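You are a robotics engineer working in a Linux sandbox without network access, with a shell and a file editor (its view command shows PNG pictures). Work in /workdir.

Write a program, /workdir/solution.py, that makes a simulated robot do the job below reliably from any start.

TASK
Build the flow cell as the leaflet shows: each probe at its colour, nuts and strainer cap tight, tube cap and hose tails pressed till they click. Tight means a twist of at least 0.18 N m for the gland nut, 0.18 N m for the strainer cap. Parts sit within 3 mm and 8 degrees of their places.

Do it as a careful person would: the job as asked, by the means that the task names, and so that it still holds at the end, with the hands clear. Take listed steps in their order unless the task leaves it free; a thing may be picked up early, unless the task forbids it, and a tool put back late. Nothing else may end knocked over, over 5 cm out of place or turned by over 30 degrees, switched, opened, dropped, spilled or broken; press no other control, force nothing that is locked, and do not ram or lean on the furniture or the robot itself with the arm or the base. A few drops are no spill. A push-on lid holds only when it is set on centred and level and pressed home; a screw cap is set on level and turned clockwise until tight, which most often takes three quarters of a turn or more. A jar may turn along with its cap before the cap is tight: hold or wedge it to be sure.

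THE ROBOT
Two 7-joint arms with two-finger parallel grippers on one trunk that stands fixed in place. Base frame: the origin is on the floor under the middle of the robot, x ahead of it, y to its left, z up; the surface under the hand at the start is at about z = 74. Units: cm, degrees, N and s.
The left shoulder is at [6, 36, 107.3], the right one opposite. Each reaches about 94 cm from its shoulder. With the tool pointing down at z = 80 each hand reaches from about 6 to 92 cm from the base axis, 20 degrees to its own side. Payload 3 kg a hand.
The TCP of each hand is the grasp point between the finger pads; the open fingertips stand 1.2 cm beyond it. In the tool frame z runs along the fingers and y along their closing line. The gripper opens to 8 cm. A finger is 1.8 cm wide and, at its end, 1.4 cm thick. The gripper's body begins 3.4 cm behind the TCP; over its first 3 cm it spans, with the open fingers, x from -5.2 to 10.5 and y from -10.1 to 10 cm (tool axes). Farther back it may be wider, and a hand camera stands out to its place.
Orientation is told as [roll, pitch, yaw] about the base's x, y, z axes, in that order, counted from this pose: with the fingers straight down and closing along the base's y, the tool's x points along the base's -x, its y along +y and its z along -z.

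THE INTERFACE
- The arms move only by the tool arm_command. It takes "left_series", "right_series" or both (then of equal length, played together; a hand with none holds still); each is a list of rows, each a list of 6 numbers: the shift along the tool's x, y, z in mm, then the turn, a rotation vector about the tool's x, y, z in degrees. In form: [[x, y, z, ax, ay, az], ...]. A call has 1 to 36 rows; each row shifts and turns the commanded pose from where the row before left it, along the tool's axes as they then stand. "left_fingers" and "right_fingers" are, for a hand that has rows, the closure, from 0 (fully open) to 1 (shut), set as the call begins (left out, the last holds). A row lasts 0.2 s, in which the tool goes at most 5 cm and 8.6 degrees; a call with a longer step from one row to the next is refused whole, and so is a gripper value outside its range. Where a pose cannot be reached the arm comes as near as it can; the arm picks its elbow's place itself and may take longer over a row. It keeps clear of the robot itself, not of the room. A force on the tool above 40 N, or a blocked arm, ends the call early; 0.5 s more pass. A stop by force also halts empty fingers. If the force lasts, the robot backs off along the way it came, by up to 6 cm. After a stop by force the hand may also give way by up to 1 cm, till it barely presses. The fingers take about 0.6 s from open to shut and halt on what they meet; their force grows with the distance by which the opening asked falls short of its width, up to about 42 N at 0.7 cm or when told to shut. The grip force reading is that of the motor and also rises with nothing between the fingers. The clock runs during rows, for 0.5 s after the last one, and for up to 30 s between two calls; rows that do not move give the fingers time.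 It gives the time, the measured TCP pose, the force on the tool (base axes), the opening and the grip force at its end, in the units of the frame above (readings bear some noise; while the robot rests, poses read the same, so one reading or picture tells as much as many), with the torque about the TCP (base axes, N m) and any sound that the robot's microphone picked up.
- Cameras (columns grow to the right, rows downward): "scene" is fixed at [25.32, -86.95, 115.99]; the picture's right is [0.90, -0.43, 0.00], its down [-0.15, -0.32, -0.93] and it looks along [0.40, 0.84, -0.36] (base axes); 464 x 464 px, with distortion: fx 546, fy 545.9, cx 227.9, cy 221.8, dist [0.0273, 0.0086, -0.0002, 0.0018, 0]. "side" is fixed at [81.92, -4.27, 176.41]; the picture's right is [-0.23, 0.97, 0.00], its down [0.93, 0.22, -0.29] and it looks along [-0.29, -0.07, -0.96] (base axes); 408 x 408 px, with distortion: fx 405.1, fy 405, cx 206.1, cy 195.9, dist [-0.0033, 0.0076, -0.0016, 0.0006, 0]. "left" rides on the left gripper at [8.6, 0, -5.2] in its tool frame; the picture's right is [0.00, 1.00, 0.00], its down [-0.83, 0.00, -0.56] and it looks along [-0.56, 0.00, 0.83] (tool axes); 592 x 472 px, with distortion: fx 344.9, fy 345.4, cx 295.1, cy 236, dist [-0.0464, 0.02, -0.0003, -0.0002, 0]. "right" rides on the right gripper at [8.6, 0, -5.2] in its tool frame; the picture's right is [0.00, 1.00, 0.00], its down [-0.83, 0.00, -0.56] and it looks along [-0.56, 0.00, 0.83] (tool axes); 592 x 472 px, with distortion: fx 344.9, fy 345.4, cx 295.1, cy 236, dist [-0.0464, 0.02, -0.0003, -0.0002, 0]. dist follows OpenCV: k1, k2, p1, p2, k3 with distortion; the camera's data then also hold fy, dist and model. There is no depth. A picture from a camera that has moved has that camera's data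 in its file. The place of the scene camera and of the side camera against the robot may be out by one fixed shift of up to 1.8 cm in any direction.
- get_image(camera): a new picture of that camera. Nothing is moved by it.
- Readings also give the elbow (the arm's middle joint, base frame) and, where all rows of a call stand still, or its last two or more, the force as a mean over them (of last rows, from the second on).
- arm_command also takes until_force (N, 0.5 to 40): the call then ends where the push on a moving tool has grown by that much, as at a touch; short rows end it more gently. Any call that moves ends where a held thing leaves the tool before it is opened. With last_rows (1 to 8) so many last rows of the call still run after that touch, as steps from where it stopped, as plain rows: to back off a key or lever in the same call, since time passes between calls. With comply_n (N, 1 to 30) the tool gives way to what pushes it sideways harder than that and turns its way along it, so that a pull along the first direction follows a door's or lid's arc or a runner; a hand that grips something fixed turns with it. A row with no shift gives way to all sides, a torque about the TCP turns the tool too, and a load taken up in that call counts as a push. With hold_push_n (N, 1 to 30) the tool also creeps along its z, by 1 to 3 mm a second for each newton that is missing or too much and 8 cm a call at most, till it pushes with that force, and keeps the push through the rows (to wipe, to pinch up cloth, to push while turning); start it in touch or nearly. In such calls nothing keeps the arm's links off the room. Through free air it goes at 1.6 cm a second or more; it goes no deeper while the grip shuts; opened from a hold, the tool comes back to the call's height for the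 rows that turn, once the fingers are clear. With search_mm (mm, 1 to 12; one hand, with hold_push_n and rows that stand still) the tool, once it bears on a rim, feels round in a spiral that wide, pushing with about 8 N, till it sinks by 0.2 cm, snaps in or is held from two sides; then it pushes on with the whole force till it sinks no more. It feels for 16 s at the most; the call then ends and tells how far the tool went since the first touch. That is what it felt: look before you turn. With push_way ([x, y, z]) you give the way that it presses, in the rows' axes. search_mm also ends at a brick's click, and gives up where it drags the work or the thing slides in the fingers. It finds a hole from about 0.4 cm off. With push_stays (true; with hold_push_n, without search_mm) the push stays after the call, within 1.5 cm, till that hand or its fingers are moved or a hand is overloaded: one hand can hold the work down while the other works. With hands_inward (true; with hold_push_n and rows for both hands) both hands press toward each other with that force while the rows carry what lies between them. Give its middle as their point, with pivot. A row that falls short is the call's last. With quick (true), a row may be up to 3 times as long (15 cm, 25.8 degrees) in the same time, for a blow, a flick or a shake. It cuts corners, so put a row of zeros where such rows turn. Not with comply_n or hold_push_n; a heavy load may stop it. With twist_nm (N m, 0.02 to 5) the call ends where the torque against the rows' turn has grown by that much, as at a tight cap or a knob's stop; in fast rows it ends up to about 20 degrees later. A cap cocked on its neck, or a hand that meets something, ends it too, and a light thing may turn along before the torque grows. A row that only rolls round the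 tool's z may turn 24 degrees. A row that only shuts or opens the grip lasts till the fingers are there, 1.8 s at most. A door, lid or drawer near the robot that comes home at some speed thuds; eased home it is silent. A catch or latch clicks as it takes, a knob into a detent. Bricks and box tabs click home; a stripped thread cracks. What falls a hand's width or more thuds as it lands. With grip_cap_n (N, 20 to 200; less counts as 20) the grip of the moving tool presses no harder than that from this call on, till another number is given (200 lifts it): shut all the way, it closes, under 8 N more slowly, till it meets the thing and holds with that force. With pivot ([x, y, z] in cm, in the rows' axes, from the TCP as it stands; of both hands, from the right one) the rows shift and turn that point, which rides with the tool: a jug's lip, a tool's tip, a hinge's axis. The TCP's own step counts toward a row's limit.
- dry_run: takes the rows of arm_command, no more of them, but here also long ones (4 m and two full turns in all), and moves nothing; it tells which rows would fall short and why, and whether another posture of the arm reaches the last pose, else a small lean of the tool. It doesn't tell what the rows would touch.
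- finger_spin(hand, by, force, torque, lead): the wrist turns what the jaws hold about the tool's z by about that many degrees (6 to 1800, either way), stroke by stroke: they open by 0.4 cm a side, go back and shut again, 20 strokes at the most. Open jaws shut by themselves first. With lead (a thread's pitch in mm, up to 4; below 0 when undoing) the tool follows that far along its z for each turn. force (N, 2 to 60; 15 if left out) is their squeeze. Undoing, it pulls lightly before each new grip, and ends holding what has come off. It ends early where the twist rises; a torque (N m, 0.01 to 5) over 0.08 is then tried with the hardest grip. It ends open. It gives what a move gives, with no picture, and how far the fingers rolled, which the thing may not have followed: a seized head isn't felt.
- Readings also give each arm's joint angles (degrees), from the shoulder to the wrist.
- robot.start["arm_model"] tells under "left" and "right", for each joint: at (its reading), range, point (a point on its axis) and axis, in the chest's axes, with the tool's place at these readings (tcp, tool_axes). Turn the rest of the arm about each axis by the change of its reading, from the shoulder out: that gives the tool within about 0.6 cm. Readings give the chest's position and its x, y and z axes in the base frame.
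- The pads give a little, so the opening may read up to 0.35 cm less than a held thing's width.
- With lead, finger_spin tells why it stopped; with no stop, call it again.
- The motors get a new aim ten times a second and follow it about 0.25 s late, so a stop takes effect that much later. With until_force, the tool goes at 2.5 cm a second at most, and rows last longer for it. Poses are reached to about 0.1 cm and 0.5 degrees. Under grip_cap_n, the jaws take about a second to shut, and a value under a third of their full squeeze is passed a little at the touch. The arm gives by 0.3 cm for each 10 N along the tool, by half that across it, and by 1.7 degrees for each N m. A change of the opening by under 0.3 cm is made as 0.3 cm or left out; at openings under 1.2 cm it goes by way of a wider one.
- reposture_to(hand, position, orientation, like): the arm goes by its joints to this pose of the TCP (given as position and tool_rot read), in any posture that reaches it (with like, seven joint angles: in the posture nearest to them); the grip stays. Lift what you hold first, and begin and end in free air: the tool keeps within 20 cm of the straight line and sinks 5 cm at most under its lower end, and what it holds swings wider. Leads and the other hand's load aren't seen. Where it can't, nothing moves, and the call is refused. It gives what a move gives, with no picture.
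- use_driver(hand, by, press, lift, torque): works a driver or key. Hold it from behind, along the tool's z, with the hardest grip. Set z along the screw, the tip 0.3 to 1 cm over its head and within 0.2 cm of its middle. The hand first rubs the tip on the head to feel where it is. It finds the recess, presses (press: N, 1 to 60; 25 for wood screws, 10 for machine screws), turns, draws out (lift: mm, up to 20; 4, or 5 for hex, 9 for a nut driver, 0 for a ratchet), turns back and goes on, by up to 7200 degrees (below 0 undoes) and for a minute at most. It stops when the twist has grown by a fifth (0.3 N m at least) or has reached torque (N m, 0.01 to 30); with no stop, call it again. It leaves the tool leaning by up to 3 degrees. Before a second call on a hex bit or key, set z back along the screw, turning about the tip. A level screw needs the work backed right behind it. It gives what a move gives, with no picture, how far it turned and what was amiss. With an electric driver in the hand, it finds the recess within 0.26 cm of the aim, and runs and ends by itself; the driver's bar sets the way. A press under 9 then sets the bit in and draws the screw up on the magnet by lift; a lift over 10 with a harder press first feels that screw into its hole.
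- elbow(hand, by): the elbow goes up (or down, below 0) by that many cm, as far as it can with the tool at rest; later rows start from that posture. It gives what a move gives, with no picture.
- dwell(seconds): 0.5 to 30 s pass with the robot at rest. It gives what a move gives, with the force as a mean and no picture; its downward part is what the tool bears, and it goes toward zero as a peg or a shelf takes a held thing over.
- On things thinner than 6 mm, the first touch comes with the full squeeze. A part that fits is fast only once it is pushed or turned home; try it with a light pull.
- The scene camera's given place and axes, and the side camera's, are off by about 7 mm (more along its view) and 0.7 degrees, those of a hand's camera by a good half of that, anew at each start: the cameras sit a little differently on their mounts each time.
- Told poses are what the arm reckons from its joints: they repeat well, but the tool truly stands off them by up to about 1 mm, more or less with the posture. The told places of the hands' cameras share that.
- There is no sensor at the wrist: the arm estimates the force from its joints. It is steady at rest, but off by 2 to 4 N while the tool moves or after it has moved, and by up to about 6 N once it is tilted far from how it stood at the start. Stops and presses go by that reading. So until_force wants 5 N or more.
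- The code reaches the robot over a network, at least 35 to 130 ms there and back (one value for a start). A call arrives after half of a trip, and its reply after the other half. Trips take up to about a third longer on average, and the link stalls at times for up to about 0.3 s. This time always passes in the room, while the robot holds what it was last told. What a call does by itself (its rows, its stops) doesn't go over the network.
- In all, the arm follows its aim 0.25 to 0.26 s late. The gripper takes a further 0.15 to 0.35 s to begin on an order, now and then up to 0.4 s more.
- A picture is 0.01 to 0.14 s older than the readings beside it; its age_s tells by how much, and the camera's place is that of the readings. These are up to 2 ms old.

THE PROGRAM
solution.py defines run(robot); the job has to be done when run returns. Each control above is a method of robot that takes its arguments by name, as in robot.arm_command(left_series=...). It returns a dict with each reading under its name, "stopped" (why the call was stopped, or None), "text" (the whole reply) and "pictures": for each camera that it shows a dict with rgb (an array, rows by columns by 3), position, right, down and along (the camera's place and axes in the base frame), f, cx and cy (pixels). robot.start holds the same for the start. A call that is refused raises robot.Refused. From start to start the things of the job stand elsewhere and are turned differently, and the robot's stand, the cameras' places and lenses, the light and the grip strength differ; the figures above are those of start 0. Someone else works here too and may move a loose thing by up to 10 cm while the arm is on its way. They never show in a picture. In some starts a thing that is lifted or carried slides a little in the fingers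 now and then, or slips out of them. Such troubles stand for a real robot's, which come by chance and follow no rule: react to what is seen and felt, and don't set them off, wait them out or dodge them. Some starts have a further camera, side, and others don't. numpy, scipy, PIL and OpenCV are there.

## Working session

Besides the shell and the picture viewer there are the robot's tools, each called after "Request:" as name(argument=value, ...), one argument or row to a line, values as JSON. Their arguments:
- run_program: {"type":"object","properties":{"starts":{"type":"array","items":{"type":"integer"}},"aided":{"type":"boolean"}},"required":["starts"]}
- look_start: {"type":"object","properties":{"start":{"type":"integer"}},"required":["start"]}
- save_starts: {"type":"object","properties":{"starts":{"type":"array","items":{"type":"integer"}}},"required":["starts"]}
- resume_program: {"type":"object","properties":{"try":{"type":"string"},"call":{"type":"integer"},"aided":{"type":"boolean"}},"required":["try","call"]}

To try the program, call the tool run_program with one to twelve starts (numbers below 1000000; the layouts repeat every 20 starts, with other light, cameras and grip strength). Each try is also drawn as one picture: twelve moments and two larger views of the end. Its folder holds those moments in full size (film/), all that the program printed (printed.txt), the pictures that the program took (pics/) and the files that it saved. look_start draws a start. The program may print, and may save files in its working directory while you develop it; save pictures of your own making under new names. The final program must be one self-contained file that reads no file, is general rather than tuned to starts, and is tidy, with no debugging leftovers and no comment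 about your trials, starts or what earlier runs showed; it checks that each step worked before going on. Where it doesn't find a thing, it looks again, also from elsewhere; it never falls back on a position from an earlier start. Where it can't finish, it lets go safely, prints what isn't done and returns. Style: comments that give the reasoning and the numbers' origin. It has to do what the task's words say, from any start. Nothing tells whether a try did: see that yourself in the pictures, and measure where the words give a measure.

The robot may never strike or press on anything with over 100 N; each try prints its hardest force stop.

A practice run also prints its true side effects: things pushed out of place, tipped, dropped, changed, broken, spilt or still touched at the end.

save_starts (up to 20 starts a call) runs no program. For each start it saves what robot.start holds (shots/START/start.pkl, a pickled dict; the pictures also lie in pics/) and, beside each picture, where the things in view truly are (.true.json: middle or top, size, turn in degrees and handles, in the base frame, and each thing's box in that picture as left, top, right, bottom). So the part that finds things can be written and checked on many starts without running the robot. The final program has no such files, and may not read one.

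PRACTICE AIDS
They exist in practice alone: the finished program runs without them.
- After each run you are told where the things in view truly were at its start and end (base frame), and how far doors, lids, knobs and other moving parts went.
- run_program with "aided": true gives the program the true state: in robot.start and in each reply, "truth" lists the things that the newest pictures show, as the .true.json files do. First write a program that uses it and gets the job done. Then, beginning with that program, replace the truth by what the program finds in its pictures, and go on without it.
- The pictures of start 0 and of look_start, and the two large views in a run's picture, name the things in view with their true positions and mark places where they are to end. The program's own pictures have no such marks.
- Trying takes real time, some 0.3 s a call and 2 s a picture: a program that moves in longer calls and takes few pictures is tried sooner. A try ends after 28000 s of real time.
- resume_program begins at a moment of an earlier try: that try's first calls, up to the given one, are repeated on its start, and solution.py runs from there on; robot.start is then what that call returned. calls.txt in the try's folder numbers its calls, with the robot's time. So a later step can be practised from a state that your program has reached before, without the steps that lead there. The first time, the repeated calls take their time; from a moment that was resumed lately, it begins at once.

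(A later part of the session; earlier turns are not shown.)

```bash
cd /workdir; cat src/10_head.py src/20_view.py src/30_bench.py
```

```text
"""Builds the flow cell in the order of its leaflet.

All lengths are cm. A pose is a 4 x 4 matrix. The hand cameras find the things
by fitting outlines of their known shapes to edges in the pictures; a height
map of the bench tells which grasps are free; touch finishes each insertion.
The sizes of the parts, the block and the hand were measured from pictures.
"""
from collections import Counter
from copy import copy
from dataclasses import dataclass, field, replace
from functools import lru_cache
from itertools import chain, groupby, permutations, product

import cv2
import numpy as np
from scipy.spatial.transform import Rotation

TABLE = 74.0
X, Y, Z = np.eye(3)
SIDE = {"left": 1, "right": -1}
FINGERS_DOWN = np.diag([-1.0, 1.0, -1.0])


class Failed(Exception):
    """A step did not work. The message says what was seen or felt; near is where a part may now be."""

    def __init__(self, message, near=None):
        super().__init__(message)
        self.near = near


# ---------------------------------------------------------------- geometry

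def norm(v):
    return float(np.linalg.norm(v))


def unit(v):
    v = np.asarray(v, float)
    return v / np.maximum(np.linalg.norm(v, axis=-1, keepdims=True), 1e-9)


def turn(axis, degrees=1.0):
    return Rotation.from_rotvec(np.multiply(axis, degrees), degrees=True).as_matrix()


def frame(place=(0, 0, 0), axes=np.eye(3)):
    pose = np.eye(4)
    pose[:3, :3], pose[:3, 3] = axes, place
    return pose


def flat(x, y, yaw, z=0.0):
    return frame((x, y, z), turn(Z, yaw))


def shifted(pose, by):
    return frame(pose[:3, 3] + by, pose[:3, :3])


def raised(pose, by):
    return shifted(pose, by * Z)


def inverse(pose):
    return frame(-pose[:3, :3].T @ pose[:3, 3], pose[:3, :3].T)


def moved(pose, points):
    return np.asarray(points, float) @ pose[:3, :3].T + pose[:3, 3]


def along(foot, axis):
    """The pose of a round part: its z runs from the foot up its axis."""
    axis = unit(axis)
    across = unit(np.cross(Z if abs(axis[2]) < 0.7 else Y, axis))
    return frame(foot, np.column_stack([across, np.cross(axis, across), axis]))


def angle_between(a, b):
    return float(np.degrees(np.arccos(np.clip(unit(a) @ unit(b), -1, 1))))


def bearing(v):
    return float(np.degrees(np.arctan2(v[1], v[0])))


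def wrapped(degrees):
    return (degrees + 180) % 360 - 180


def grid(*ranges):
    return np.stack(np.meshgrid(*ranges, indexing="ij"), -1).reshape(-1, len(ranges))


def spaced(low, high, step):
    return np.linspace(low, high, int(round((high - low) / step)) + 1)


# ------------------------------------------------------ pictures and edges

# An edge is looked for in a weighted sum of the channels, its "mark". The colours' weights
# add up to zero, so they are blind to shadows and to grey things.
MARKS = {
    "light": np.ones(3) / 3, "dark": -np.ones(3) / 3, "either": np.ones(3) / 3,
    "orange": unit((0.79, -0.22, -0.57)), "red": unit((0.82, -0.41, -0.41)),
    "yellow": unit((0.55, 0.25, -0.80)), "brass": unit((0.63, 0.13, -0.76)),
    "green": unit((-0.62, 0.77, -0.15)), "blue": unit((-0.62, -0.15, 0.77)),
    "purple": unit((-0.09, -0.66, 0.75)), "cyan": unit((-0.78, 0.18, 0.60)),
}
# An edge that may be either lighter or darker is found by chance more often.
WORTH = {"either": 0.4}
# The usual strength of each colour, as a share of the brightness.
SATURATION = {"orange": 0.95, "red": 1.0, "yellow": 0.84, "brass": 0.66, "green": 0.54,
              "blue": 0.8, "purple": 0.5, "cyan": 0.12}
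# The hand camera in the tool frame, as told; Arm.mount holds the true place.
TOLD_MOUNT = frame((8.656, 0, -5.237), np.array(
    [[0, 1, 0], [-0.82694, 0, -0.56230], [-0.56230, 0, 0.82694]]).T)
# Corners of a finger in the tool frame; y counts from the pad's face.
FINGER_HULL = np.array([(x, y, z) for x in (-1.0, 1.0) for y, z in (
    (0.0, 1.1), (1.45, 1.1), (0.0, -0.9), (1.2, -3.4), (3.0, -3.4))])


class View:
    """One picture of a hand camera, with the lens and the colour cast taken out."""

    def __init__(self, picture, mount, gap, offset=0.0):
        self.focal = np.array([picture["f"], picture["fy"]], np.float32)
        self.centre = np.array([picture["cx"], picture["cy"]], np.float32)
        lens = np.array([[picture["f"], 0, picture["cx"]],
                         [0, picture["fy"], picture["cy"]], [0, 0, 1]])
        self.size = picture["rgb"].shape[1::-1]
        maps = cv2.initUndistortRectifyMap(
            lens, np.array(picture["dist"]), None, lens, self.size, cv2.CV_32FC1)
        rgb = cv2.remap(picture["rgb"].astype(np.float32), *maps, cv2.INTER_CUBIC,
                        borderMode=cv2.BORDER_REPLICATE)
        # Most of any picture is grey bench, so its median colour is the cast.
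        coarse = cv2.resize(rgb, None, fx=0.125, fy=0.125, interpolation=cv2.INTER_AREA) + 1
        coarse = coarse[coarse.mean(2) >= np.median(coarse.mean(2))]
        self.rgb = rgb / np.median(coarse / coarse.mean(1, keepdims=True), axis=0)
        self.soft = cv2.GaussianBlur(self.rgb, (0, 0), 0.7)
        self.light = cv2.GaussianBlur(self.rgb.mean(2), (0, 0), 3)
        self.grain = np.diff(self.soft[::7], axis=1).reshape(-1, 3)
        axes = np.column_stack([picture["right"], picture["down"], picture["along"]])
        told = frame(np.add(picture["position"], offset), Rotation.from_matrix(axes).as_matrix())
        self.tool, self.gap, self.slopes = told @ inverse(TOLD_MOUNT), gap, {}
        self.set_mount(mount)

    def set_mount(self, mount):
        self.mount, self.pose = mount, self.tool @ mount
        self.eye, self.to_camera = self.pose[:3, 3], inverse(self.pose)
        self.scale = 0.85 * self.focal[0] / max(self.eye[2] - TABLE, 10)   # pixels a cm, roughly
        self.free = np.zeros(self.size[::-1], np.uint8)
        self.free[4:-4, 4:-4] = 1
        for side in (1, -1):
            finger = (FINGER_HULL + Y * self.gap / 2) * (1, side, 1)
            self.paint(self.free, moved(self.tool, finger), 0)
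        self.slopes.clear()

    def lens(self, in_camera):
        return in_camera[..., :2] / np.maximum(in_camera[..., 2:], 0.5) * self.focal + self.centre

    def project(self, points):
        return self.lens(moved(self.to_camera, points))

    def paint(self, image, corners, value):
        """Fills the picture of a convex body, as far as it is before the camera."""
        hull = cv2.convexHull(np.clip(self.project(corners), -2e4, 2e4).astype(np.int32))
        cv2.fillConvexPoly(image, hull, value)

    def without(self, parts):
        """The same picture with these parts masked."""
        view = copy(self)
        view.free, view.slopes = self.free.copy(), {}
        for part in parts:
            self.paint(view.free, part.skin(None, 0.12), 0)
        return view

    def at_height(self, pixel, z):
        ray = self.pose[:3, :3] @ np.append((pixel - self.centre) / self.focal, 1)
        return self.eye + ray * (z - self.eye[2]) / min(ray[2], -0.05)

    @staticmethod
    def sample(image, pixels, how=cv2.INTER_LINEAR):
        flat_pixels = np.float32(pixels).reshape(-1, pixels.shape[-2], 2)
        values = cv2.remap(image, flat_pixels, None, how)
        return values.reshape(pixels.shape[:-1] + image.shape[2:])

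    def sees(self, points):
        return self.sample(self.free, self.project(points), cv2.INTER_NEAREST) > 0

    def colour(self, points):
        """The median colour at those of the points that are in view, or None."""
        points = points[self.sees(points)]
        if len(points) < 3:
            return None
        return np.median(self.sample(self.soft, self.project(points)), axis=0)

    def faint(self, mark, light):
        """The slope (levels a pixel) from which an edge counts: above shading and grain."""
        return 0.03 * SATURATION.get(mark, 1) * light + 1.5 * np.median(abs(self.grain @ MARKS[mark]))

    def slope(self, mark, blur):
        """The mark's gradient, squashed so that every clear edge has length 1, and the mask."""
        if (mark, blur) not in self.slopes:
            image = cv2.GaussianBlur(self.rgb @ np.float32(MARKS[mark]), (0, 0), blur)
            slope = np.dstack(np.gradient(image)[::-1])
            size = np.sqrt((slope ** 2).sum(2) + self.faint(mark, self.light) ** 2)
            self.slopes[mark, blur] = np.float32(np.dstack([slope * (self.free / size)[..., None], self.free]))
        return self.slopes[mark, blur]

    def nearest_edges(self, pixels, normals, mark, span):
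        """Offset along each normal to the best edge within span pixels, and its clearness."""
        steps = np.arange(-span - 1, span + 1.01, 0.5)
        line = pixels[:, None] + steps[:, None] * normals[:, None]
        aside = (normals[:, ::-1] * (1, -1))[:, None]
        profile = sum(self.sample(self.soft, line + k * aside) for k in (-1, 0, 1)) @ MARKS[mark] / 3
        rise, steps = profile[:, 2:] - profile[:, :-2], steps[1:-1]
        if mark == "either":
            rise = abs(rise)
        before, here, after = rise[:, :-2], rise[:, 1:-1], rise[:, 2:]
        faint = self.faint(mark, self.sample(self.light, pixels))[:, None] + 0.01
        clear = np.where((here > before) & (here >= after) & (here > 0),
                         here ** 2 / (here ** 2 + faint ** 2), 0)
        pick = np.arange(len(pixels)), np.argmax(
            clear * np.sqrt(abs(here)) * np.exp(-0.5 * (steps[1:-1] / span) ** 2), axis=1)
        bend = np.minimum(before[pick] - 2 * here[pick] + after[pick], -1e-6)
        offset = steps[1:-1][pick[1]] + np.clip(0.25 * (before - after)[pick] / bend, -0.5, 0.5)
        return offset, clear[pick]


# An outline is a function of the eye's place in a thing's own frame. It gives a list of
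# (mark, points, normals); each normal stands on the plane through the eye and the edge
# and points to the side where the mark is higher.

def edge_normals(eye, points, tangents, brighter):
    normals = unit(np.cross(tangents, points - eye))
    return normals * np.where((normals * brighter).sum(1) < 0, -1, 1)[:, None]


def straight(start, end, brighter, step=0.5):
    """Points, tangents and bright sides along a line, short of its corners."""
    start, end = np.array(start, float), np.array(end, float)
    count = max(2, int(norm(end - start) / step))
    points = start + (np.arange(count) + 1)[:, None] / (count + 1) * (end - start)
    return points, np.tile(end - start, (count, 1)), np.tile(np.array(brighter, float), (count, 1))


def rectangle(centre, half_x, half_y, inside, step=0.5):
    """The sides of a level rectangle; inside is 1 for a bright one and -1 for a dark one."""
    sides = []
    for out, run in ((half_x * X, half_y * Y), (half_y * Y, half_x * X)):
        sides += [straight(centre + k * out - run, centre + k * out + run, -k * inside * out, step)
                  for k in (1, -1)]
    return sides


def ring(centre, radius, inside, step=0.25):
    angles = np.linspace(0, 2 * np.pi, max(12, int(2 * np.pi * radius / step)), endpoint=False)
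    out = np.column_stack([np.cos(angles), np.sin(angles), 0 * angles])
    return centre + radius * out, np.cross(Z, out), -inside * out


def joined(pieces):
    return tuple(np.vstack(part) for part in zip(*pieces))


def box_entry(eye, points, low, high):
    """How far toward each point (1 = there) the sight line enters the box; inf if never."""
    way = np.where(abs(points - eye) < 1e-9, 1e-9, points - eye)
    a, b = (np.array(low) - eye) / way, (np.array(high) - eye) / way
    entry, leave = np.minimum(a, b).max(1), np.maximum(a, b).min(1)
    return np.where(entry < leave, entry, np.inf)


def drum_entry(eye, points, low, high, radius):
    """The same for a cylinder round the z axis."""
    way = np.where(abs(points - eye) < 1e-9, 1e-9, points - eye)
    square = (way[:, :2] ** 2).sum(1)
    middle = -(way[:, :2] @ eye[:2]) / square
    half = middle ** 2 - (eye[:2] @ eye[:2] - radius ** 2) / square
    root = np.sqrt(np.maximum(half, 0))
    a, b = (low - eye[2]) / way[:, 2], (high - eye[2]) / way[:, 2]
    entry = np.maximum(middle - root, np.minimum(a, b))
    leave = np.minimum(middle + root, np.maximum(a, b))
    return np.where((entry < leave) & (leave > 0), entry, np.inf)


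def traced(outline, in_camera):
    """An outline as the camera has it: (mark, points, normals in the picture)."""
    return [(mark, points, unit((normals @ in_camera[:3, :3].T)[:, :2]))
            for mark, points, normals in outline(inverse(in_camera)[:3, 3]) if len(points)]


def sweep(views, outline, pose, shifts, blur):
    """Edge agreement of a thing at each of the shifts from its pose; blur is in cm."""
    score = np.zeros(len(shifts))
    for view in views:
        in_camera = view.to_camera @ pose
        width = np.clip(round(2 * blur * view.focal[0] / norm(view.eye - (*pose[:2, 3], max(pose[2, 3], TABLE)))) / 2, 1.5, 5)
        steps = np.float32(shifts @ view.pose[:3, :3])[:, None]
        for mark, points, normals in traced(outline, in_camera):
            pixels = view.lens(np.float32(moved(in_camera, points)) + steps)
            slope = view.sample(view.slope(mark, width), pixels, cv2.INTER_NEAREST)
            agree = np.einsum("ijk,jk->ij", slope[..., :2], np.float32(normals))
            # A point in view that finds no edge counts against the place.
            agree = abs(agree) - 0.15 * slope[..., 2] if mark == "either" else agree
            score += WORTH.get(mark, 1.0) * (agree - 0.2 * slope[..., 2]).sum(1)
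    return score


@dataclass
class Fit:
    values: np.ndarray
    found: float      # edge points that lie on an edge of the picture
    seen: float       # edge points that should

    @property
    def share(self):
        return self.found / max(self.seen, 1)

    @property
    def evidence(self):
        """Found points speak for a pose, missing ones against it."""
        return self.found - 0.4 * self.seen


def fit_edges(sights, start, leeway, spans):
    """Gauss-Newton fit of outlines to edges, searching less widely in each round.

    A sight is (view, outline, pose in the camera as a function of the values, masked);
    leeway is how far each value is expected to be from its start. Two more unknowns take
    up the pixels by which blur makes bright areas grow and coloured ones shrink.
    """
    count = len(start)
    start, leeway = np.append(start, (0.0, -0.3)), np.append(leeway, (0.2, 0.2))
    values = start.copy()
    for span in spans:
        slopes, offsets, clears, worths = [], [], [], []
        for view, outline, pose_of, masked in sights:
            poses = [pose_of(values[:count] + nudge) for nudge in (0, *1e-3 * np.eye(count))]
            for mark, points, normals in traced(outline, poses[0]):
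                pixels = view.lens(np.array([moved(pose, points) for pose in poses]))
                keep = view.sample(view.free, pixels[0], cv2.INTER_NEAREST) >= masked
                if not keep.any():
                    continue
                pixels, normals = pixels[:, keep], normals[keep]
                grow = np.array({"light": (1, 0), "dark": (-1, 0), "either": (0, 0)}.get(mark, (0, 1)))
                offset, clear = view.nearest_edges(
                    pixels[0] - (grow @ values[count:]) * normals, normals, mark, span)
                slope = ((pixels[1:] - pixels[0]) * normals).sum(2).T / 1e-3
                slopes.append(np.column_stack([slope, np.tile(-grow, (len(slope), 1))]))
                offsets.append(offset)
                clears.append(clear)
                worths.append(np.full(len(clear), WORTH.get(mark, 1.0)))
        if not slopes:
            return Fit(values[:count], 0, 0)
        slope, offset, worth = np.vstack(slopes), np.hstack(offsets), np.hstack(worths)
        clear = worth * np.hstack(clears)
        step, scatter = 0 * values, max(0.5, span / 4)
        for _ in range(5):
            # Cauchy weights; neighbouring points err alike, so four count as one.
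            weight = clear / (scatter ** 2 + (offset - slope @ step) ** 2) / 4
            step = np.linalg.solve(slope.T * weight @ slope + np.diag(leeway ** -2.0),
                                   slope.T @ (weight * offset) + (start - values) / leeway ** 2)
        values += step
    return Fit(values[:count], float(clear @ np.exp(-0.5 * (offset - slope @ step) ** 2)), worth.sum())


def fit_pose(views, outline, pose_of, start, leeway, spans):
    """Fits a thing whose pose in the base frame is a function of the values."""
    return fit_edges([(view, outline, lambda v, c=view.to_camera: c @ pose_of(v), True)
                      for view in views], start, leeway, spans)


def peaks(scores, places, count, apart):
    """Indices of the best scores whose places lie apart."""
    scores, picked = np.array(scores), []
    while len(picked) < count and np.isfinite(scores.max()):
        picked.append(scores.argmax())
        scores[np.linalg.norm(places - places[picked[-1]], axis=1) < apart] = -np.inf
    return picked


def search_bench(views, outline, xs, ys, yaws):
    """The fit (x, y, yaw) of an outline somewhere within these bounds.

    A coarse pass over the whole range gives a few likely places; each is then tried finely.
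    """
    def likely(xs, ys, yaws, blur, count):
        middle = np.array([np.mean(xs), np.mean(ys), 0])
        places = grid(xs, ys, [0])
        scores = np.array([sweep(views, outline, flat(*middle[:2], yaw), places - middle, blur)
                           for yaw in yaws])
        return [(*places[k, :2], yaws[scores[:, k].argmax()]) for k in peaks(scores.max(0), places, count, 2)]

    near = spaced(-1.8, 1.8, 0.15)
    fine = [likely(x + near, y + near, yaw + spaced(-3, 3, 1), 0.14, 1)[0]
            for x, y, yaw in likely(spaced(*xs, 0.6), spaced(*ys, 0.6), spaced(*yaws, 3), 0.33, 6)]
    return max((fit_pose(views, outline, lambda v: flat(*v), place, (0.5, 0.5, 2), (4, 3, 2))
                for place in fine), key=lambda fit: fit.evidence)


# ------------------------------------------------- block, trays and leaflet

# The block's frame: x runs toward the OUT end, z is the base frame's.
PLATE = np.array([14.48, 5.98, 75.48])
BAR = (-14.1, -1.4, PLATE[2]), (14.1, 3.4, 78.5)
# Middle of each opening's rim, its bore's radius and its outer radius.
PORTS = {
    "strainer": ((-12, 1, 79.6), 0.95, 1.35), "sight": ((12, 1, 78.78), 1.05, 1.35),
    0: ((-6, 1, 79.8), 0.89, 1.25), 1: ((0, 1, 79.8), 0.89, 1.25), 2: ((6, 1, 79.8), 0.89, 1.25),
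    "in": ((-12, -4, 77.2), 0.53, 0.98), "out": ((12, -4, 77.2), 0.53, 0.98),
}
LABELS = [np.array([x, -0.855, 78.5]) for x in (-6, 0, 6)]


@lru_cache(None)
def block_edges(step):
    """Edges of the block, and for each the way in which its face falls off, if any."""
    bar = joined(rectangle(np.array([0, 1, 78.5]), 14.1, 2.4, 1, step))
    plate = joined(rectangle(PLATE[2] * Z, *PLATE[:2], -1, step))
    marks = [side for label in LABELS for side in rectangle(label, 1.795, 0.445, -1, step)]
    for x in (-8.8, 8.8):
        marks += rectangle(np.array([x, -4, PLATE[2]]), 1.205, 0.555, 1, step)
    marks = joined(marks + [ring(centre, bore, -1, step / 2) for centre, bore, _ in PORTS.values()])
    return (*joined([bar, plate, marks]), np.vstack([-bar[2], plate[2], 0 * marks[2]]))


def block_outline(eye, step=0.5):
    points, tangents, brighter, falls = block_edges(step)
    # An edge above a wall that faces the eye has too little contrast.
    keep = ((eye - points) * falls).sum(1) <= 0
    keep &= box_entry(eye, points, *BAR) > 0.995
    for (x, y, top), _, outer in PORTS.values():
        keep &= drum_entry(eye - (x, y, 0), points - (x, y, 0), TABLE, top, outer) > 0.995
    return [("light", points[keep], edge_normals(eye, points, tangents, brighter)[keep])]


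def find_block(views):
    """(x, y, yaw) of the block, anywhere on the bench between the trays."""
    return search_bench(views, lambda eye: block_outline(eye, 1.5), (46, 78), (-26, 26), (-180, 177))


def label_colours(views, block):
    """The colour of the label at each of the three probe ports."""
    names = ("blue", "yellow", "red")
    votes = np.zeros((3, 3))
    for view in views:
        for port, label in enumerate(LABELS):
            colour = view.colour(moved(block, label + grid(spaced(-1.6, 1.6, 0.2), (-0.3, 0.3), [0])))
            if colour is not None:
                votes[port] += [MARKS[name] @ colour / colour.mean() for name in names]
    order = max(permutations(range(3)), key=lambda order: votes[range(3), order].sum())
    return [names[k] for k in order]


def pad_outline(eye, gap):
    """The borders of the black finger pads, in the tool frame."""
    pieces = []
    for side in (1, -1):
        inner, face, heel = (side * (gap / 2 + y) for y in (0.2, 0.94, 0.8))
        pieces += [straight((0.92, face, -0.55), (0.92, face, 0.87), side * Y, 0.1),
                   straight((0.92, inner, 0.92), (0.92, face, 0.92), Z, 0.1),
                   straight((-0.65, heel, -0.65), (0.82, heel, -0.65), side * Y, 0.1),
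                   straight((-0.75, inner, -0.65), (-0.75, heel, -0.65), -X, 0.1)]
    points, tangents, brighter = joined(pieces)
    return [("light", points, edge_normals(eye, points, tangents, brighter))]


def calibrate(views, block):
    """The camera's true mount, and the fit of the block (x, y, yaw, z) that goes with it.

    Seen from several sides the block fixes the mount's tilt and its place across the tool;
    the finger pads tie the camera to the very fingers that will hold the parts. The mount
    is off by millimetres, which is up to 25 pixels at the pads: hence the wide first rounds.
    """
    def mount(v):
        return TOLD_MOUNT @ frame(v[4:7], turn(v[7:10]))

    blocks = [(view, block_outline, lambda v, t=view.tool: inverse(t @ mount(v)) @ flat(*v[:4]), True)
              for view in views]
    pads = [(view, lambda eye, gap=view.gap: pad_outline(eye, gap), lambda v: inverse(mount(v)), False)
            for view in views]
    leeway = [2, 2, 3, 0.1, 0.5, 0.5, 0.5, 0.7, 0.7, 0.7]
    fit = fit_edges(blocks, [*block, 0, 0, 0, 0, 0, 0, 0], leeway, (14, 12, 10, 8, 6, 4, 3))
    fit = fit_edges(blocks + pads, fit.values, leeway, (12, 9, 6, 4, 3, 2, 2))
    return mount(fit.values), fit


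# A tray's frame lies in its middle; holders are (x, y, top, bore, outer radius).
TRAY = np.array([10.25, 11.75, 75.1])
TRAY_FLOOR = 74.5
HOLDERS = {
    "left": [(6.6, y, 76.4, 0.7, 1.0) for y in (-7, 0, 7)],
    "right": [(6.6, 0, 76.0, 1.08, 1.35), (-6.6, 7, 75.5, 0.55, 0.85),
              (-6.6, 0, 75.5, 0.55, 0.85), (-6.6, -7, 74.9, 0.63, 0.9)],
}


def tray_outline(eye, side):
    """The dark tray against the table: the foot of its near walls, the rim of its far ones."""
    points, tangents, brighter = joined(rectangle(0 * Z, *TRAY[:2], -1, 1.0))
    points[:, 2] = np.where(((eye - points) * brighter).sum(1) > 0, TABLE + 0.2, TRAY[2] - 0.1)
    rings = [ring((x, y, top), bore, -1) for x, y, top, bore, _ in HOLDERS[side] if x < 0]
    points, tangents, brighter = joined([(points, tangents, brighter), *rings])
    return [("light", points, edge_normals(eye, points, tangents, brighter))]


def find_tray(views, side):
    return search_bench(views, lambda eye: tray_outline(eye, side), (48, 76),
                        sorted(SIDE[side] * np.array([10, 55])), (-30, 30))


# The leaflet leans back; its frame lies in the middle of its lower edge, x away from the robot.
LEAFLET_HALF = 21.0
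LEAFLET_UP = 29.7 * np.array([np.cos(np.radians(60)), 0, np.sin(np.radians(60))])
LEAFLET = np.array([(0, k * LEAFLET_HALF, TABLE + 0.55) + up * LEAFLET_UP for k in (1, -1) for up in (0, 1)])


def leaflet_outline(eye):
    left, left_top, right, right_top = LEAFLET
    points, tangents, brighter = joined([
        straight(left, right, LEAFLET_UP, 1.0), straight(left, left_top, -Y, 1.0),
        straight(right, right_top, Y, 1.0)])
    return [("light", points, edge_normals(eye, points, tangents, brighter))]


def find_leaflet(views):
    return search_bench(views, leaflet_outline, (70, 94), (-26, 26), (-24, 24))
```

```bash
cd /workdir; cat src/40_parts.py src/45_close.py src/50_map.py
```

```text
# ------------------------------------------------------------------- parts

@dataclass(frozen=True)
class Kind:
    """A round part. Heights count from its foot, which is the end that goes in first."""
    name: str
    mark: str
    drums: tuple          # (from, to, radius, mark) of each cylinder that it is made of
    bores: tuple          # radii of the openings in its foot and its top
    tips: float           # how far down it the fingertips may go, so that it can still be seated
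    across: float = 0.0   # where it is held crosswise, so that the other hand can take its top
    alike: bool = False   # whether its ends are alike

    @property
    def length(self):
        return max(drum[1] for drum in self.drums)

    @property
    def radius(self):
        return max(drum[2] for drum in self.drums)

    @property
    def stubby(self):
        """Stubby parts stand safely on either end."""
        return self.length < 3.5 * self.radius

    def outline(self, eye):
        """Its silhouette, and the opening that faces the eye."""
        groups = {}
        for low, high, radius, mark in self.drums:
            pieces = [ring(height * Z, radius, 1, 0.2) for height in (low, high)]
            aside = np.degrees(np.arccos(min(1, radius / max(norm(eye[:2]), 1e-6))))
            for out in (turn(Z, bearing(eye) + aside)[:, 0], turn(Z, bearing(eye) - aside)[:, 0]):
                pieces.append(straight(radius * out + low * Z, radius * out + high * Z, -out, 0.2))
            groups.setdefault(mark, []).extend(pieces)
        outline = []
        for mark, pieces in groups.items():
            points, tangents, inward = joined(pieces)
            normals = edge_normals(eye, points, tangents, inward)
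            # On the silhouette, the mark is seen just to one side of the point and not to the other.
            own = np.array([drum[3] == mark for drum in self.drums] + [False])
            sides = [own[self.first_drum(eye, points + k * 0.03 * normals)] for k in (1, -1)]
            keep = sides[0] != sides[1]
            if mark:
                outline.append((mark, points[keep], (normals * np.where(sides[0], 1, -1)[:, None])[keep]))
        for height, bore, out in zip((0, self.length), self.bores, (-Z, Z)):
            if bore and angle_between(eye - height * Z, out) < 72:
                points, tangents, brighter = ring(height * Z, bore, -1, 0.2)
                outline.append(("light", points, edge_normals(eye, points, tangents, brighter)))
        return outline

    def first_drum(self, eye, points):
        """Which drum the sight line through each point meets first; -1 for none."""
        entries = np.array([drum_entry(eye, points, *drum[:3]) for drum in self.drums])
        return np.where(np.isfinite(entries.min(0)), entries.argmin(0), -1)

    def skin(self, mark=None, swell=0.0, step=0.3):
        """Points all over it, or over the drums with this mark."""
        return np.vstack([ring(height * Z, radius + swell, 1, step)[0]
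                          for low, high, radius, drum_mark in self.drums if mark in (None, drum_mark)
                          for height in spaced(low - swell, high + swell, step)])


def probe(colour):
    """A black shaft with a steel band, then a flange and a body in its colour, then a steel plug."""
    shaft = (0, 0.2, 0.42, "dark"), (0.2, 0.45, 0.6, "dark"), (0.45, 0.95, 0.6, ""), (0.95, 4.3, 0.6, "dark")
    head = (4.3, 4.55, 1.0, colour), (4.55, 8.2, 0.75, colour), (8.2, 8.9, 0.5, "")
    return Kind(colour + " probe", colour, shaft + head, (0, 0), 5.8, 3.0)


SEAL = Kind("seal", "orange", ((0, 1.6, 0.85, "orange"),), (0.66, 0.66), 0.77, alike=True)
PROBES = {colour: probe(colour) for colour in ("blue", "yellow", "red")}
NUT = Kind("nut", "dark", ((0, 2.6, 1.6, "dark"),), (1.3, 0.82), 1.45)
SCREEN = Kind("screen", "either", ((0, 5.4, 0.9, "either"),), (0.73, 0.73), 4.0, 2.3, alike=True)
CAP = Kind("strainer cap", "green", ((0, 3.07, 1.7, "green"), (3.07, 3.2, 1.57, "green")), (1.42, 0), 2.1)
TUBE = Kind("sight tube", "cyan",
            ((0, 0.15, 0.85, "either"), (0.15, 2.6, 1.0, "either"), (2.6, 9.6, 1.0, "cyan")), (0, 0), 7.3, 4.8)
FLOAT = Kind("float", "purple", ((0, 1.8, 0.45, "purple"), (0.12, 1.68, 0.55, "purple")), (0, 0), 0.85, alike=True)
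LID = Kind("tube cap", "light", ((0, 1.38, 1.35, "light"), (1.38, 1.5, 1.23, "light")), (1.03, 0), 0.35)
TAIL = Kind("hose tail", "brass",
            ((0, 1.15, 0.5, "brass"), (1.15, 2.3, 0.9, "brass"), (2.3, 4.4, 0.45, "brass")), (0, 0), 2.6, 1.45)
DELICATE = (SEAL, SCREEN, FLOAT)     # gripped with the least force
KINDS = (*PROBES.values(), SEAL, CAP, FLOAT, TAIL, TUBE, NUT, LID, SCREEN)


@dataclass(eq=False)
class Part:
    kind: Kind
    pose: np.ndarray
    fit: Fit = None
    sunk: float = -1.0    # below this height on it, it is hidden inside a port

    @property
    def axis(self):
        return self.pose[:3, 2]

    def at(self, height):
        return self.pose[:3, 3] + height * self.axis

    @property
    def middle(self):
        return self.at(self.kind.length / 2)

    @property
    def upright(self):
        return self.axis[2] > 0.9

    @property
    def lying(self):
        return abs(self.axis[2]) < 0.9

    def skin(self, *args):
        points = self.kind.skin(*args)
        return moved(self.pose, points[points[:, 2] > self.sunk])

    def outline(self, eye):
        return [(mark, points[points[:, 2] > self.sunk], normals[points[:, 2] > self.sunk])
                for mark, points, normals in self.kind.outline(eye)]

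    def placed(self, pose, fit=None):
        return Part(self.kind, pose, fit, self.sunk)

    def carried(self, by):
        return self.placed(by @ self.pose, self.fit)

    def reversed(self):
        return self.placed(along(self.at(self.kind.length), -self.axis), self.fit)


def refit(views, part, leeway, spans, pivot=None):
    """The part fitted anew; leeway is for shifts (base axes) and tilts about a height on it."""
    pivot = part.kind.length / 2 if pivot is None else pivot
    level = along(part.at(pivot), part.axis)

    def pose_of(v):
        return shifted(level, v[:3]) @ frame(axes=turn((v[3], v[4], 0))) @ frame(-pivot * Z)

    fit = fit_pose(views, part.outline, pose_of, np.zeros(5), leeway, spans)
    return part.placed(pose_of(fit.values), fit)


def looks_right(view, part):
    """Whether the part's own colour shows where it should; None if that is out of view."""
    kind = part.kind
    own, around = part.skin(kind.mark, -0.2), [ring(part.middle, kind.radius + 1.5, 1)[0]]
    low, high = (0, 0.75) if kind is NUT else (1.05, 9)
    # The screen is as grey as the bench: upright it shows a black bore, lying a bright ridge.
    if kind is SCREEN and part.lying:
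        own = np.array([part.at(height) for height in spaced(0.8, 4.6, 0.2)])
        aside = 0.85 * unit(np.cross(part.axis, part.middle - view.eye))
        around, low = [own + aside, own - aside], 1.12
    elif kind is SCREEN:
        own, low, high = ring(part.middle + kind.length / 2 * Z, 0.35, 1)[0], 0, 0.55
    own, *around = (view.colour(points) for points in (own, *around))
    if own is None or any(colour is None for colour in around):
        return None
    tint = own / (own.mean() + 3) - own.mean() / (own.mean() + 3)
    if kind.mark in SATURATION:
        nearest = max(SATURATION, key=lambda mark: MARKS[mark] @ tint)
        return nearest == kind.mark and 0.5 < norm(tint) / SATURATION[kind.mark] < 2
    return (norm(tint) < (0.09 if low else 0.25)
            and all(low < own.mean() / colour.mean() < high for colour in around))


def plausible(views, part):
    votes = [vote for vote in (looks_right(view, part) for view in views) if vote is not None]
    return part.fit.share > 0.42 and sum(votes) >= max(1, len(votes) / 2)


def rest_axes(kind):
    """The ways in which a part can rest: upright, upside down, or lying in any direction."""
    headings = np.arange(0, 180 if kind.alike and kind.stubby else 360, 20 if kind.stubby else 10)
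    return [Z, *[-Z] * (kind.stubby and not kind.alike), *(turn(Z, h)[:, 0] for h in headings)]


def best_rest(views, kind, floor_at, middle_for, reach, axes):
    """The resting pose that best explains the pictures; middle_for(axis) says where to try."""
    shifts = grid(spaced(-reach, reach, 0.15), spaced(-reach, reach, 0.15), [0])
    tried = []
    for axis in axes:
        pose = along(middle_for(axis) - kind.length / 2 * axis, axis)
        scores = sweep(views, kind.outline, pose, shifts, 0.11)
        tried.append((scores.max(), Part(kind, shifted(pose, shifts[scores.argmax()]))))
    tried.sort(key=lambda pair: -pair[0])
    lying = [part for _, part in tried if part.lying]
    # The best lying pose is also tried end for end: the two differ only in small features.
    reverse = [part for part in lying if part.axis @ lying[0].axis < -0.7]
    fitted = []
    for part in [part for _, part in tried if not part.lying] + lying[:2] + reverse[:1]:
        for _ in range(2):
            lowest = part.middle[2] - (kind.radius if part.lying else kind.length / 2)
            part = Part(kind, raised(part.pose, floor_at(part.middle) - lowest))
            part = refit(views, part, (0.3, 0.3, 0.25, 9, 9) if part.lying else (0.3, 0.3, 0.1, 1, 1), (5, 3, 2))
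        fitted.append(part)
    return max((part for part in fitted if plausible(views, part)),
               key=lambda part: part.fit.evidence, default=None)


def telltales(view, kind):
    """Masks of what could belong to such a part, each with the height on it of the patch's middle."""
    scale = view.scale
    smooth = cv2.GaussianBlur(view.rgb, (0, 0), 2.2 if kind is TUBE else 1.1)
    light = smooth.mean(2)

    def opened(image, width):
        disc = cv2.getStructuringElement(cv2.MORPH_ELLIPSE, (max(2, int(width * scale)),) * 2)
        return cv2.morphologyEx(np.float32(image), cv2.MORPH_OPEN, disc)

    if kind.mark in SATURATION:
        amount = smooth @ MARKS[kind.mark]
        mask = ((amount > 0.5 * SATURATION[kind.mark] * (light + 6))
                & (amount > 0.96 * np.linalg.norm(smooth - light[..., None], axis=2)))
        heights = [height for drum in kind.drums if drum[3] == kind.mark for height in drum[:2]]
        return [(opened(mask, 0.6 if kind is TUBE else 0.2), (min(heights) + max(heights)) / 2)]
    # Grey parts are told by their contrast to the median over some 10 cm round them.
    small = np.clip(cv2.resize(light, None, fx=0.25, fy=0.25), 0, 255).astype(np.uint8)
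    ground = cv2.resize(cv2.medianBlur(small, int(scale * 1.3) * 2 + 1), view.size)
    if kind is SCREEN:
        return [(opened(light < 0.5 * ground, 0.5), kind.length),
                (opened(light > 1.2 * opened(light, 1.8), 0.5), kind.length / 2)]
    mask = opened(light < 0.7 * ground, 1.5) if kind is NUT else opened(light > 1.1 * ground, 1.0)
    return [(mask, kind.length / 2)]


def patch_middles(view, mask):
    _, _, stats, middles = cv2.connectedComponentsWithStats(np.uint8(mask))
    areas = stats[1:, cv2.CC_STAT_AREA] / view.scale ** 2
    return [middles[1 + k] for k in np.argsort(-areas) if 0.25 < areas[k] < 60]


def showing(views, place):
    """The three nearest views of a place; from beyond 50 cm the parts are too small."""
    near = [view for view in views if view.sees(place[None])[0] and norm(view.eye - place) < 50]
    return sorted(near, key=lambda view: norm(view.eye - place))[:3]


def find_parts(views, wanted, bench, known=(), on_block=False):
    """Loose parts other than the known ones; wanted tells how many of each kind there can be."""
    areas = {view: bench.open_area(view, on_block) for view in views}
    found = []

    def explain(part):
        for view, area in areas.items():
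            view.paint(area, part.skin(None, 0.15), 0)

    def rest_under(view, pixel, kind, height):
        def middle_for(axis):
            above = {1: height, -1: kind.length - height}.get(round(axis[2]), kind.radius)
            floor = bench.floor_at(view.at_height(pixel, TABLE + 0.3 + above))
            return view.at_height(pixel, floor + above) + (kind.length / 2 - height) * axis

        place = middle_for(Z)
        return best_rest(showing(views, place) or [view], kind, bench.floor_at, middle_for, 1.5, rest_axes(kind))

    for part in known:
        explain(part)
    for kind in (kind for kind in KINDS if wanted.get(kind)):
        candidates = []
        masks = [(view, *telltale) for view in views for telltale in telltales(view, kind)]
        for view, mask, height in sorted(masks, key=lambda entry: -entry[2]):
            if sum(part.fit.share > 0.6 and part.upright for part in candidates) >= wanted[kind]:
                break
            tried = []
            # Patches are taken anew after each find, so that touching parts come apart.
            while fresh := [pixel for pixel in patch_middles(view, mask * areas[view])
                            if all(norm(pixel - old) > 6 for old in tried)
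                            and bench.covers(view.at_height(pixel, TABLE + 1))]:
                tried.append(fresh[0])
                if part := rest_under(view, fresh[0], kind, height):
                    candidates.append(part)
                    explain(part)
        kept = []
        for part in sorted(candidates, key=lambda part: -part.fit.evidence):
            if all(norm(part.middle - other.middle) > 0.7 * (kind.radius + other.kind.radius)
                   for other in (*known, *found, *kept)):
                kept.append(part)
        found += kept[:wanted[kind]]
    return found


def relocate(views, part):
    """A loose part measured from close by, or None if it is no longer there like that."""
    shifts = grid(spaced(-1.2, 1.2, 0.1), spaced(-1.2, 1.2, 0.1), [0])
    tried = []
    for heading in (0, -10, 10, -20, 20) if part.lying else (0,):
        turned = part.carried(frame(part.middle, turn(Z, heading)) @ frame(-part.middle))
        scores = sweep(views, part.outline, turned.pose, shifts, 0.08)
        tried.append((scores.max(), turned.carried(frame(shifts[scores.argmax()]))))
    part = max(tried, key=lambda pair: pair[0])[1]
    leeway = (0.3, 0.3, 0.12, 4, 4) if part.lying else (0.3, 0.3, 0.05, 1, 1)
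    part = refit(views, part, leeway, (6, 4, 3, 2))
    return part if plausible(views, part) else None


def refit_held(view, held):
    """A part measured in the fingers, in the tool frame.

    The pads leave it free only to slide and to swing in their own plane. A slide along the
    line of sight hardly shows in one picture, so it is taken to slide the way it hangs.
    """
    pivot = held.at(np.clip((0.5 * Z - held.at(0)) @ held.axis, 0, held.kind.length))
    down = -view.tool[2, :3]
    # The pads shade the part's sides, so a strip of 0.25 beside each is left out.
    view = copy(view)
    view.gap -= 0.5
    view.set_mount(view.mount)

    def slid(v):
        return frame(pivot + v[0] * down + v[1] * np.cross(Y, down) + v[2] * Y, turn(Y, v[3])) @ frame(-pivot) @ held.pose

    def outline(eye):
        # Against the bench the white cap may be the darker of the two.
        return [("either" if held.kind is LID else mark, *edge) for mark, *edge in held.outline(eye)]

    def fitted(slide, swing):
        leeway = (0.3, 0.02, 0.02, 1) if held.kind.stubby else (0.3, 0.03 + 0.1 * abs(held.axis[0]), 0.02, 3)
        fit = fit_pose([view], outline, lambda v: view.tool @ slid(v), (slide, 0, 0, swing), leeway, (6, 4, 3, 2))
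        return held.placed(slid(fit.values), fit)

    slides, swings = spaced(-0.8, 2.0, 0.05), spaced(-30, 30, 10 if held.kind.stubby else 3)
    scores = np.array([sweep([view], outline, view.tool @ slid((0, 0, 0, swing)), -slides[:, None] * Z, 0.06)
                       for swing in swings])
    swing, slide = np.unravel_index(scores.argmax(), scores.shape)
    # The plainer explanation stands unless the next one is clearly better.
    best = fitted(0, 0)
    for other in (fitted(slides[scores[len(swings) // 2].argmax()], 0), fitted(slides[slide], swings[swing])):
        if other.fit.evidence > best.fit.evidence + 0.1 * best.fit.seen:
            best = other
    return best if best.fit.share > 0.35 else held


def find_in_port(views, part, depth):
    """A part at its place in a port, or up to depth above it; None if it is not there."""
    shifts = grid([0], [0], spaced(-0.2, depth, 0.1))
    scores = sweep(views, part.outline, part.pose, shifts, 0.08)
    fits = [refit(views, part.placed(raised(part.pose, rise)), (0.04, 0.04, 0.3, 1.5, 1.5), (6, 4, 3, 2))
            for rise in (0, shifts[scores.argmax(), 2])]
    return max((fit for fit in fits if plausible(views, fit)), key=lambda fit: fit.fit.evidence, default=None)


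def refit_block(views, block, near):
    """The block fitted to its edges within 9 cm of a place on it, where the camera errs alike."""
    def outline(eye):
        (mark, points, normals), = block_outline(eye, 0.3)
        keep = np.linalg.norm(points - near, axis=1) < 9
        return [(mark, points[keep], normals[keep])]

    def pose_of(v):
        return block @ frame(near) @ flat(*v) @ frame(-np.array(near))

    fit = fit_pose(views, outline, pose_of, np.zeros(3), (0.3, 0.3, 0.4), (10, 6, 4, 3, 2))
    return pose_of(fit.values), fit


# ------------------------------------------------------- what is on the bench

def corners(low, high):
    return grid(*zip(low, high)).astype(float)


def prism(pose, x, y, half_x, half_y, top, radius=0.0):
    """An obstacle: a rounded rectangle, solid from its top down.

    A hand that is clear of such shapes can always rise straight up and come straight down.
    """
    return (*moved(pose, (x, y, 0))[:2], *pose[:2, 0], half_x, half_y, radius, top)


def part_prisms(part):
    level, steep = norm(part.axis[:2]), abs(part.axis[2])
    prisms = []
    for low, high, radius, _ in part.kind.drums:
        pose = flat(*part.at((low + high) / 2)[:2], bearing(part.axis))
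        half, top = level * (high - low) / 2, max(part.at(low)[2], part.at(high)[2]) + level * radius
        prisms.append(prism(pose, 0, 0, half, 0, top, radius) if steep > 0.7
                      else prism(pose, 0, 0, half + steep * radius, radius, top))
    return prisms


def distances(points, prisms):
    """How far each point lies beside each prism."""
    x, y, cos, sin, half_x, half_y, radius, _ = prisms.T
    x, y = points[:, :1] - x, points[:, 1:2] - y
    return np.maximum(np.hypot(np.maximum(abs(x * cos + y * sin) - half_x, 0),
                               np.maximum(abs(y * cos - x * sin) - half_y, 0)) - radius, 0)


def room(points, margins, prisms):
    """The least clearance of the points, in units of their margins (sideways, upward)."""
    middle = points.mean(0, keepdims=True)
    prisms = prisms[(distances(middle, prisms)[0] < np.linalg.norm((points - middle)[:, :2], axis=1).max() + 3)
                    & (prisms[:, -1] > points[:, 2].min() - 1.5)]
    above = np.maximum(points[:, 2:] - prisms[:, -1], 0)
    return float(np.hypot(distances(points, prisms) / margins[0], above / margins[1]).min(initial=3.0))


@dataclass
class Bench:
    block: np.ndarray = None
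    leaflet: np.ndarray = None
    trays: dict = field(default_factory=dict)
    loose: list = field(default_factory=list)
    fitted: dict = field(default_factory=dict)     # the part in each seat

    @staticmethod
    def covers(point):
        return 36 < point[0] < 92 and abs(point[1]) < 72

    def floor_at(self, point):
        """The height of whatever a part would rest on here."""
        x, y, _ = moved(inverse(self.block), point)
        if abs(x) < PLATE[0] and abs(y) < PLATE[1]:
            return BAR[1][2] if BAR[0][1] < y < BAR[1][1] else PLATE[2]
        on_tray = any((abs(moved(inverse(tray), point)[:2]) < TRAY[:2]).all() for tray in self.trays.values())
        return TRAY_FLOOR if on_tray else TABLE

    def open_area(self, view, on_block=False):
        """Where a picture can show a loose part: the leaflet and the labels have parts' colours."""
        area = view.free.copy()
        behind = LEAFLET[[1, 3]] * (1, 1, 0) + TABLE * Z
        view.paint(area, moved(self.leaflet, np.vstack([LEAFLET, behind])), 0)
        if not on_block:
            view.paint(area, moved(self.block, corners((*-PLATE[:2], TABLE), PLATE)), 0)
            view.paint(area, moved(self.block, corners(BAR[0], (*BAR[1][:2], 79.8))), 0)
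        for part in self.fitted.values():
            view.paint(area, part.skin(None, 0.2), 0)
        return area

    def move_block(self, pose):
        self.fitted = {seat: part.carried(pose @ inverse(self.block)) for seat, part in self.fitted.items()}
        self.block = pose

    def forget(self, part):
        same = [other for other in self.loose if other.kind is part.kind]
        self.loose.remove(min(same, key=lambda other: norm(other.middle - part.middle)))

    def obstacles(self):
        prisms = [prism(np.eye(4), 0, 0, 200, 200, TABLE)]
        if self.block is not None:
            prisms += [prism(self.block, 0, 0, *PLATE), prism(self.block, 0, 1, 14.1, 2.4, BAR[1][2])]
            prisms += [prism(self.block, x, y, 0, 0, top, outer) for (x, y, top), _, outer in PORTS.values()]
        if self.leaflet is not None:
            # A stair of ten steps covers the slope; a ledge holds the leaflet's foot.
            for up in np.arange(10)[:, None] / 10 * LEAFLET_UP:
                prisms.append(prism(self.leaflet, up[0] + 8, 0, 8, LEAFLET_HALF + 0.5,
                                    LEAFLET[0, 2] + up[2] + LEAFLET_UP[2] / 10))
            prisms.append(prism(self.leaflet, 0, 0, 1.5, LEAFLET_HALF + 0.5, TABLE + 1))
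        for side, tray in self.trays.items():
            prisms.append(prism(tray, 0, 0, *TRAY[:2], TRAY_FLOOR))
            for k in (1, -1):
                prisms += [prism(tray, k * (TRAY[0] - 0.15), 0, 0.15, *TRAY[1:]),
                           prism(tray, 0, k * (TRAY[1] - 0.15), TRAY[0], 0.15, TRAY[2])]
            prisms += [prism(tray, x, y, 0, 0, top, outer) for x, y, top, _, outer in HOLDERS[side]]
        for part in (*self.loose, *self.fitted.values()):
            prisms += part_prisms(part)
        return np.float32(prisms)
```

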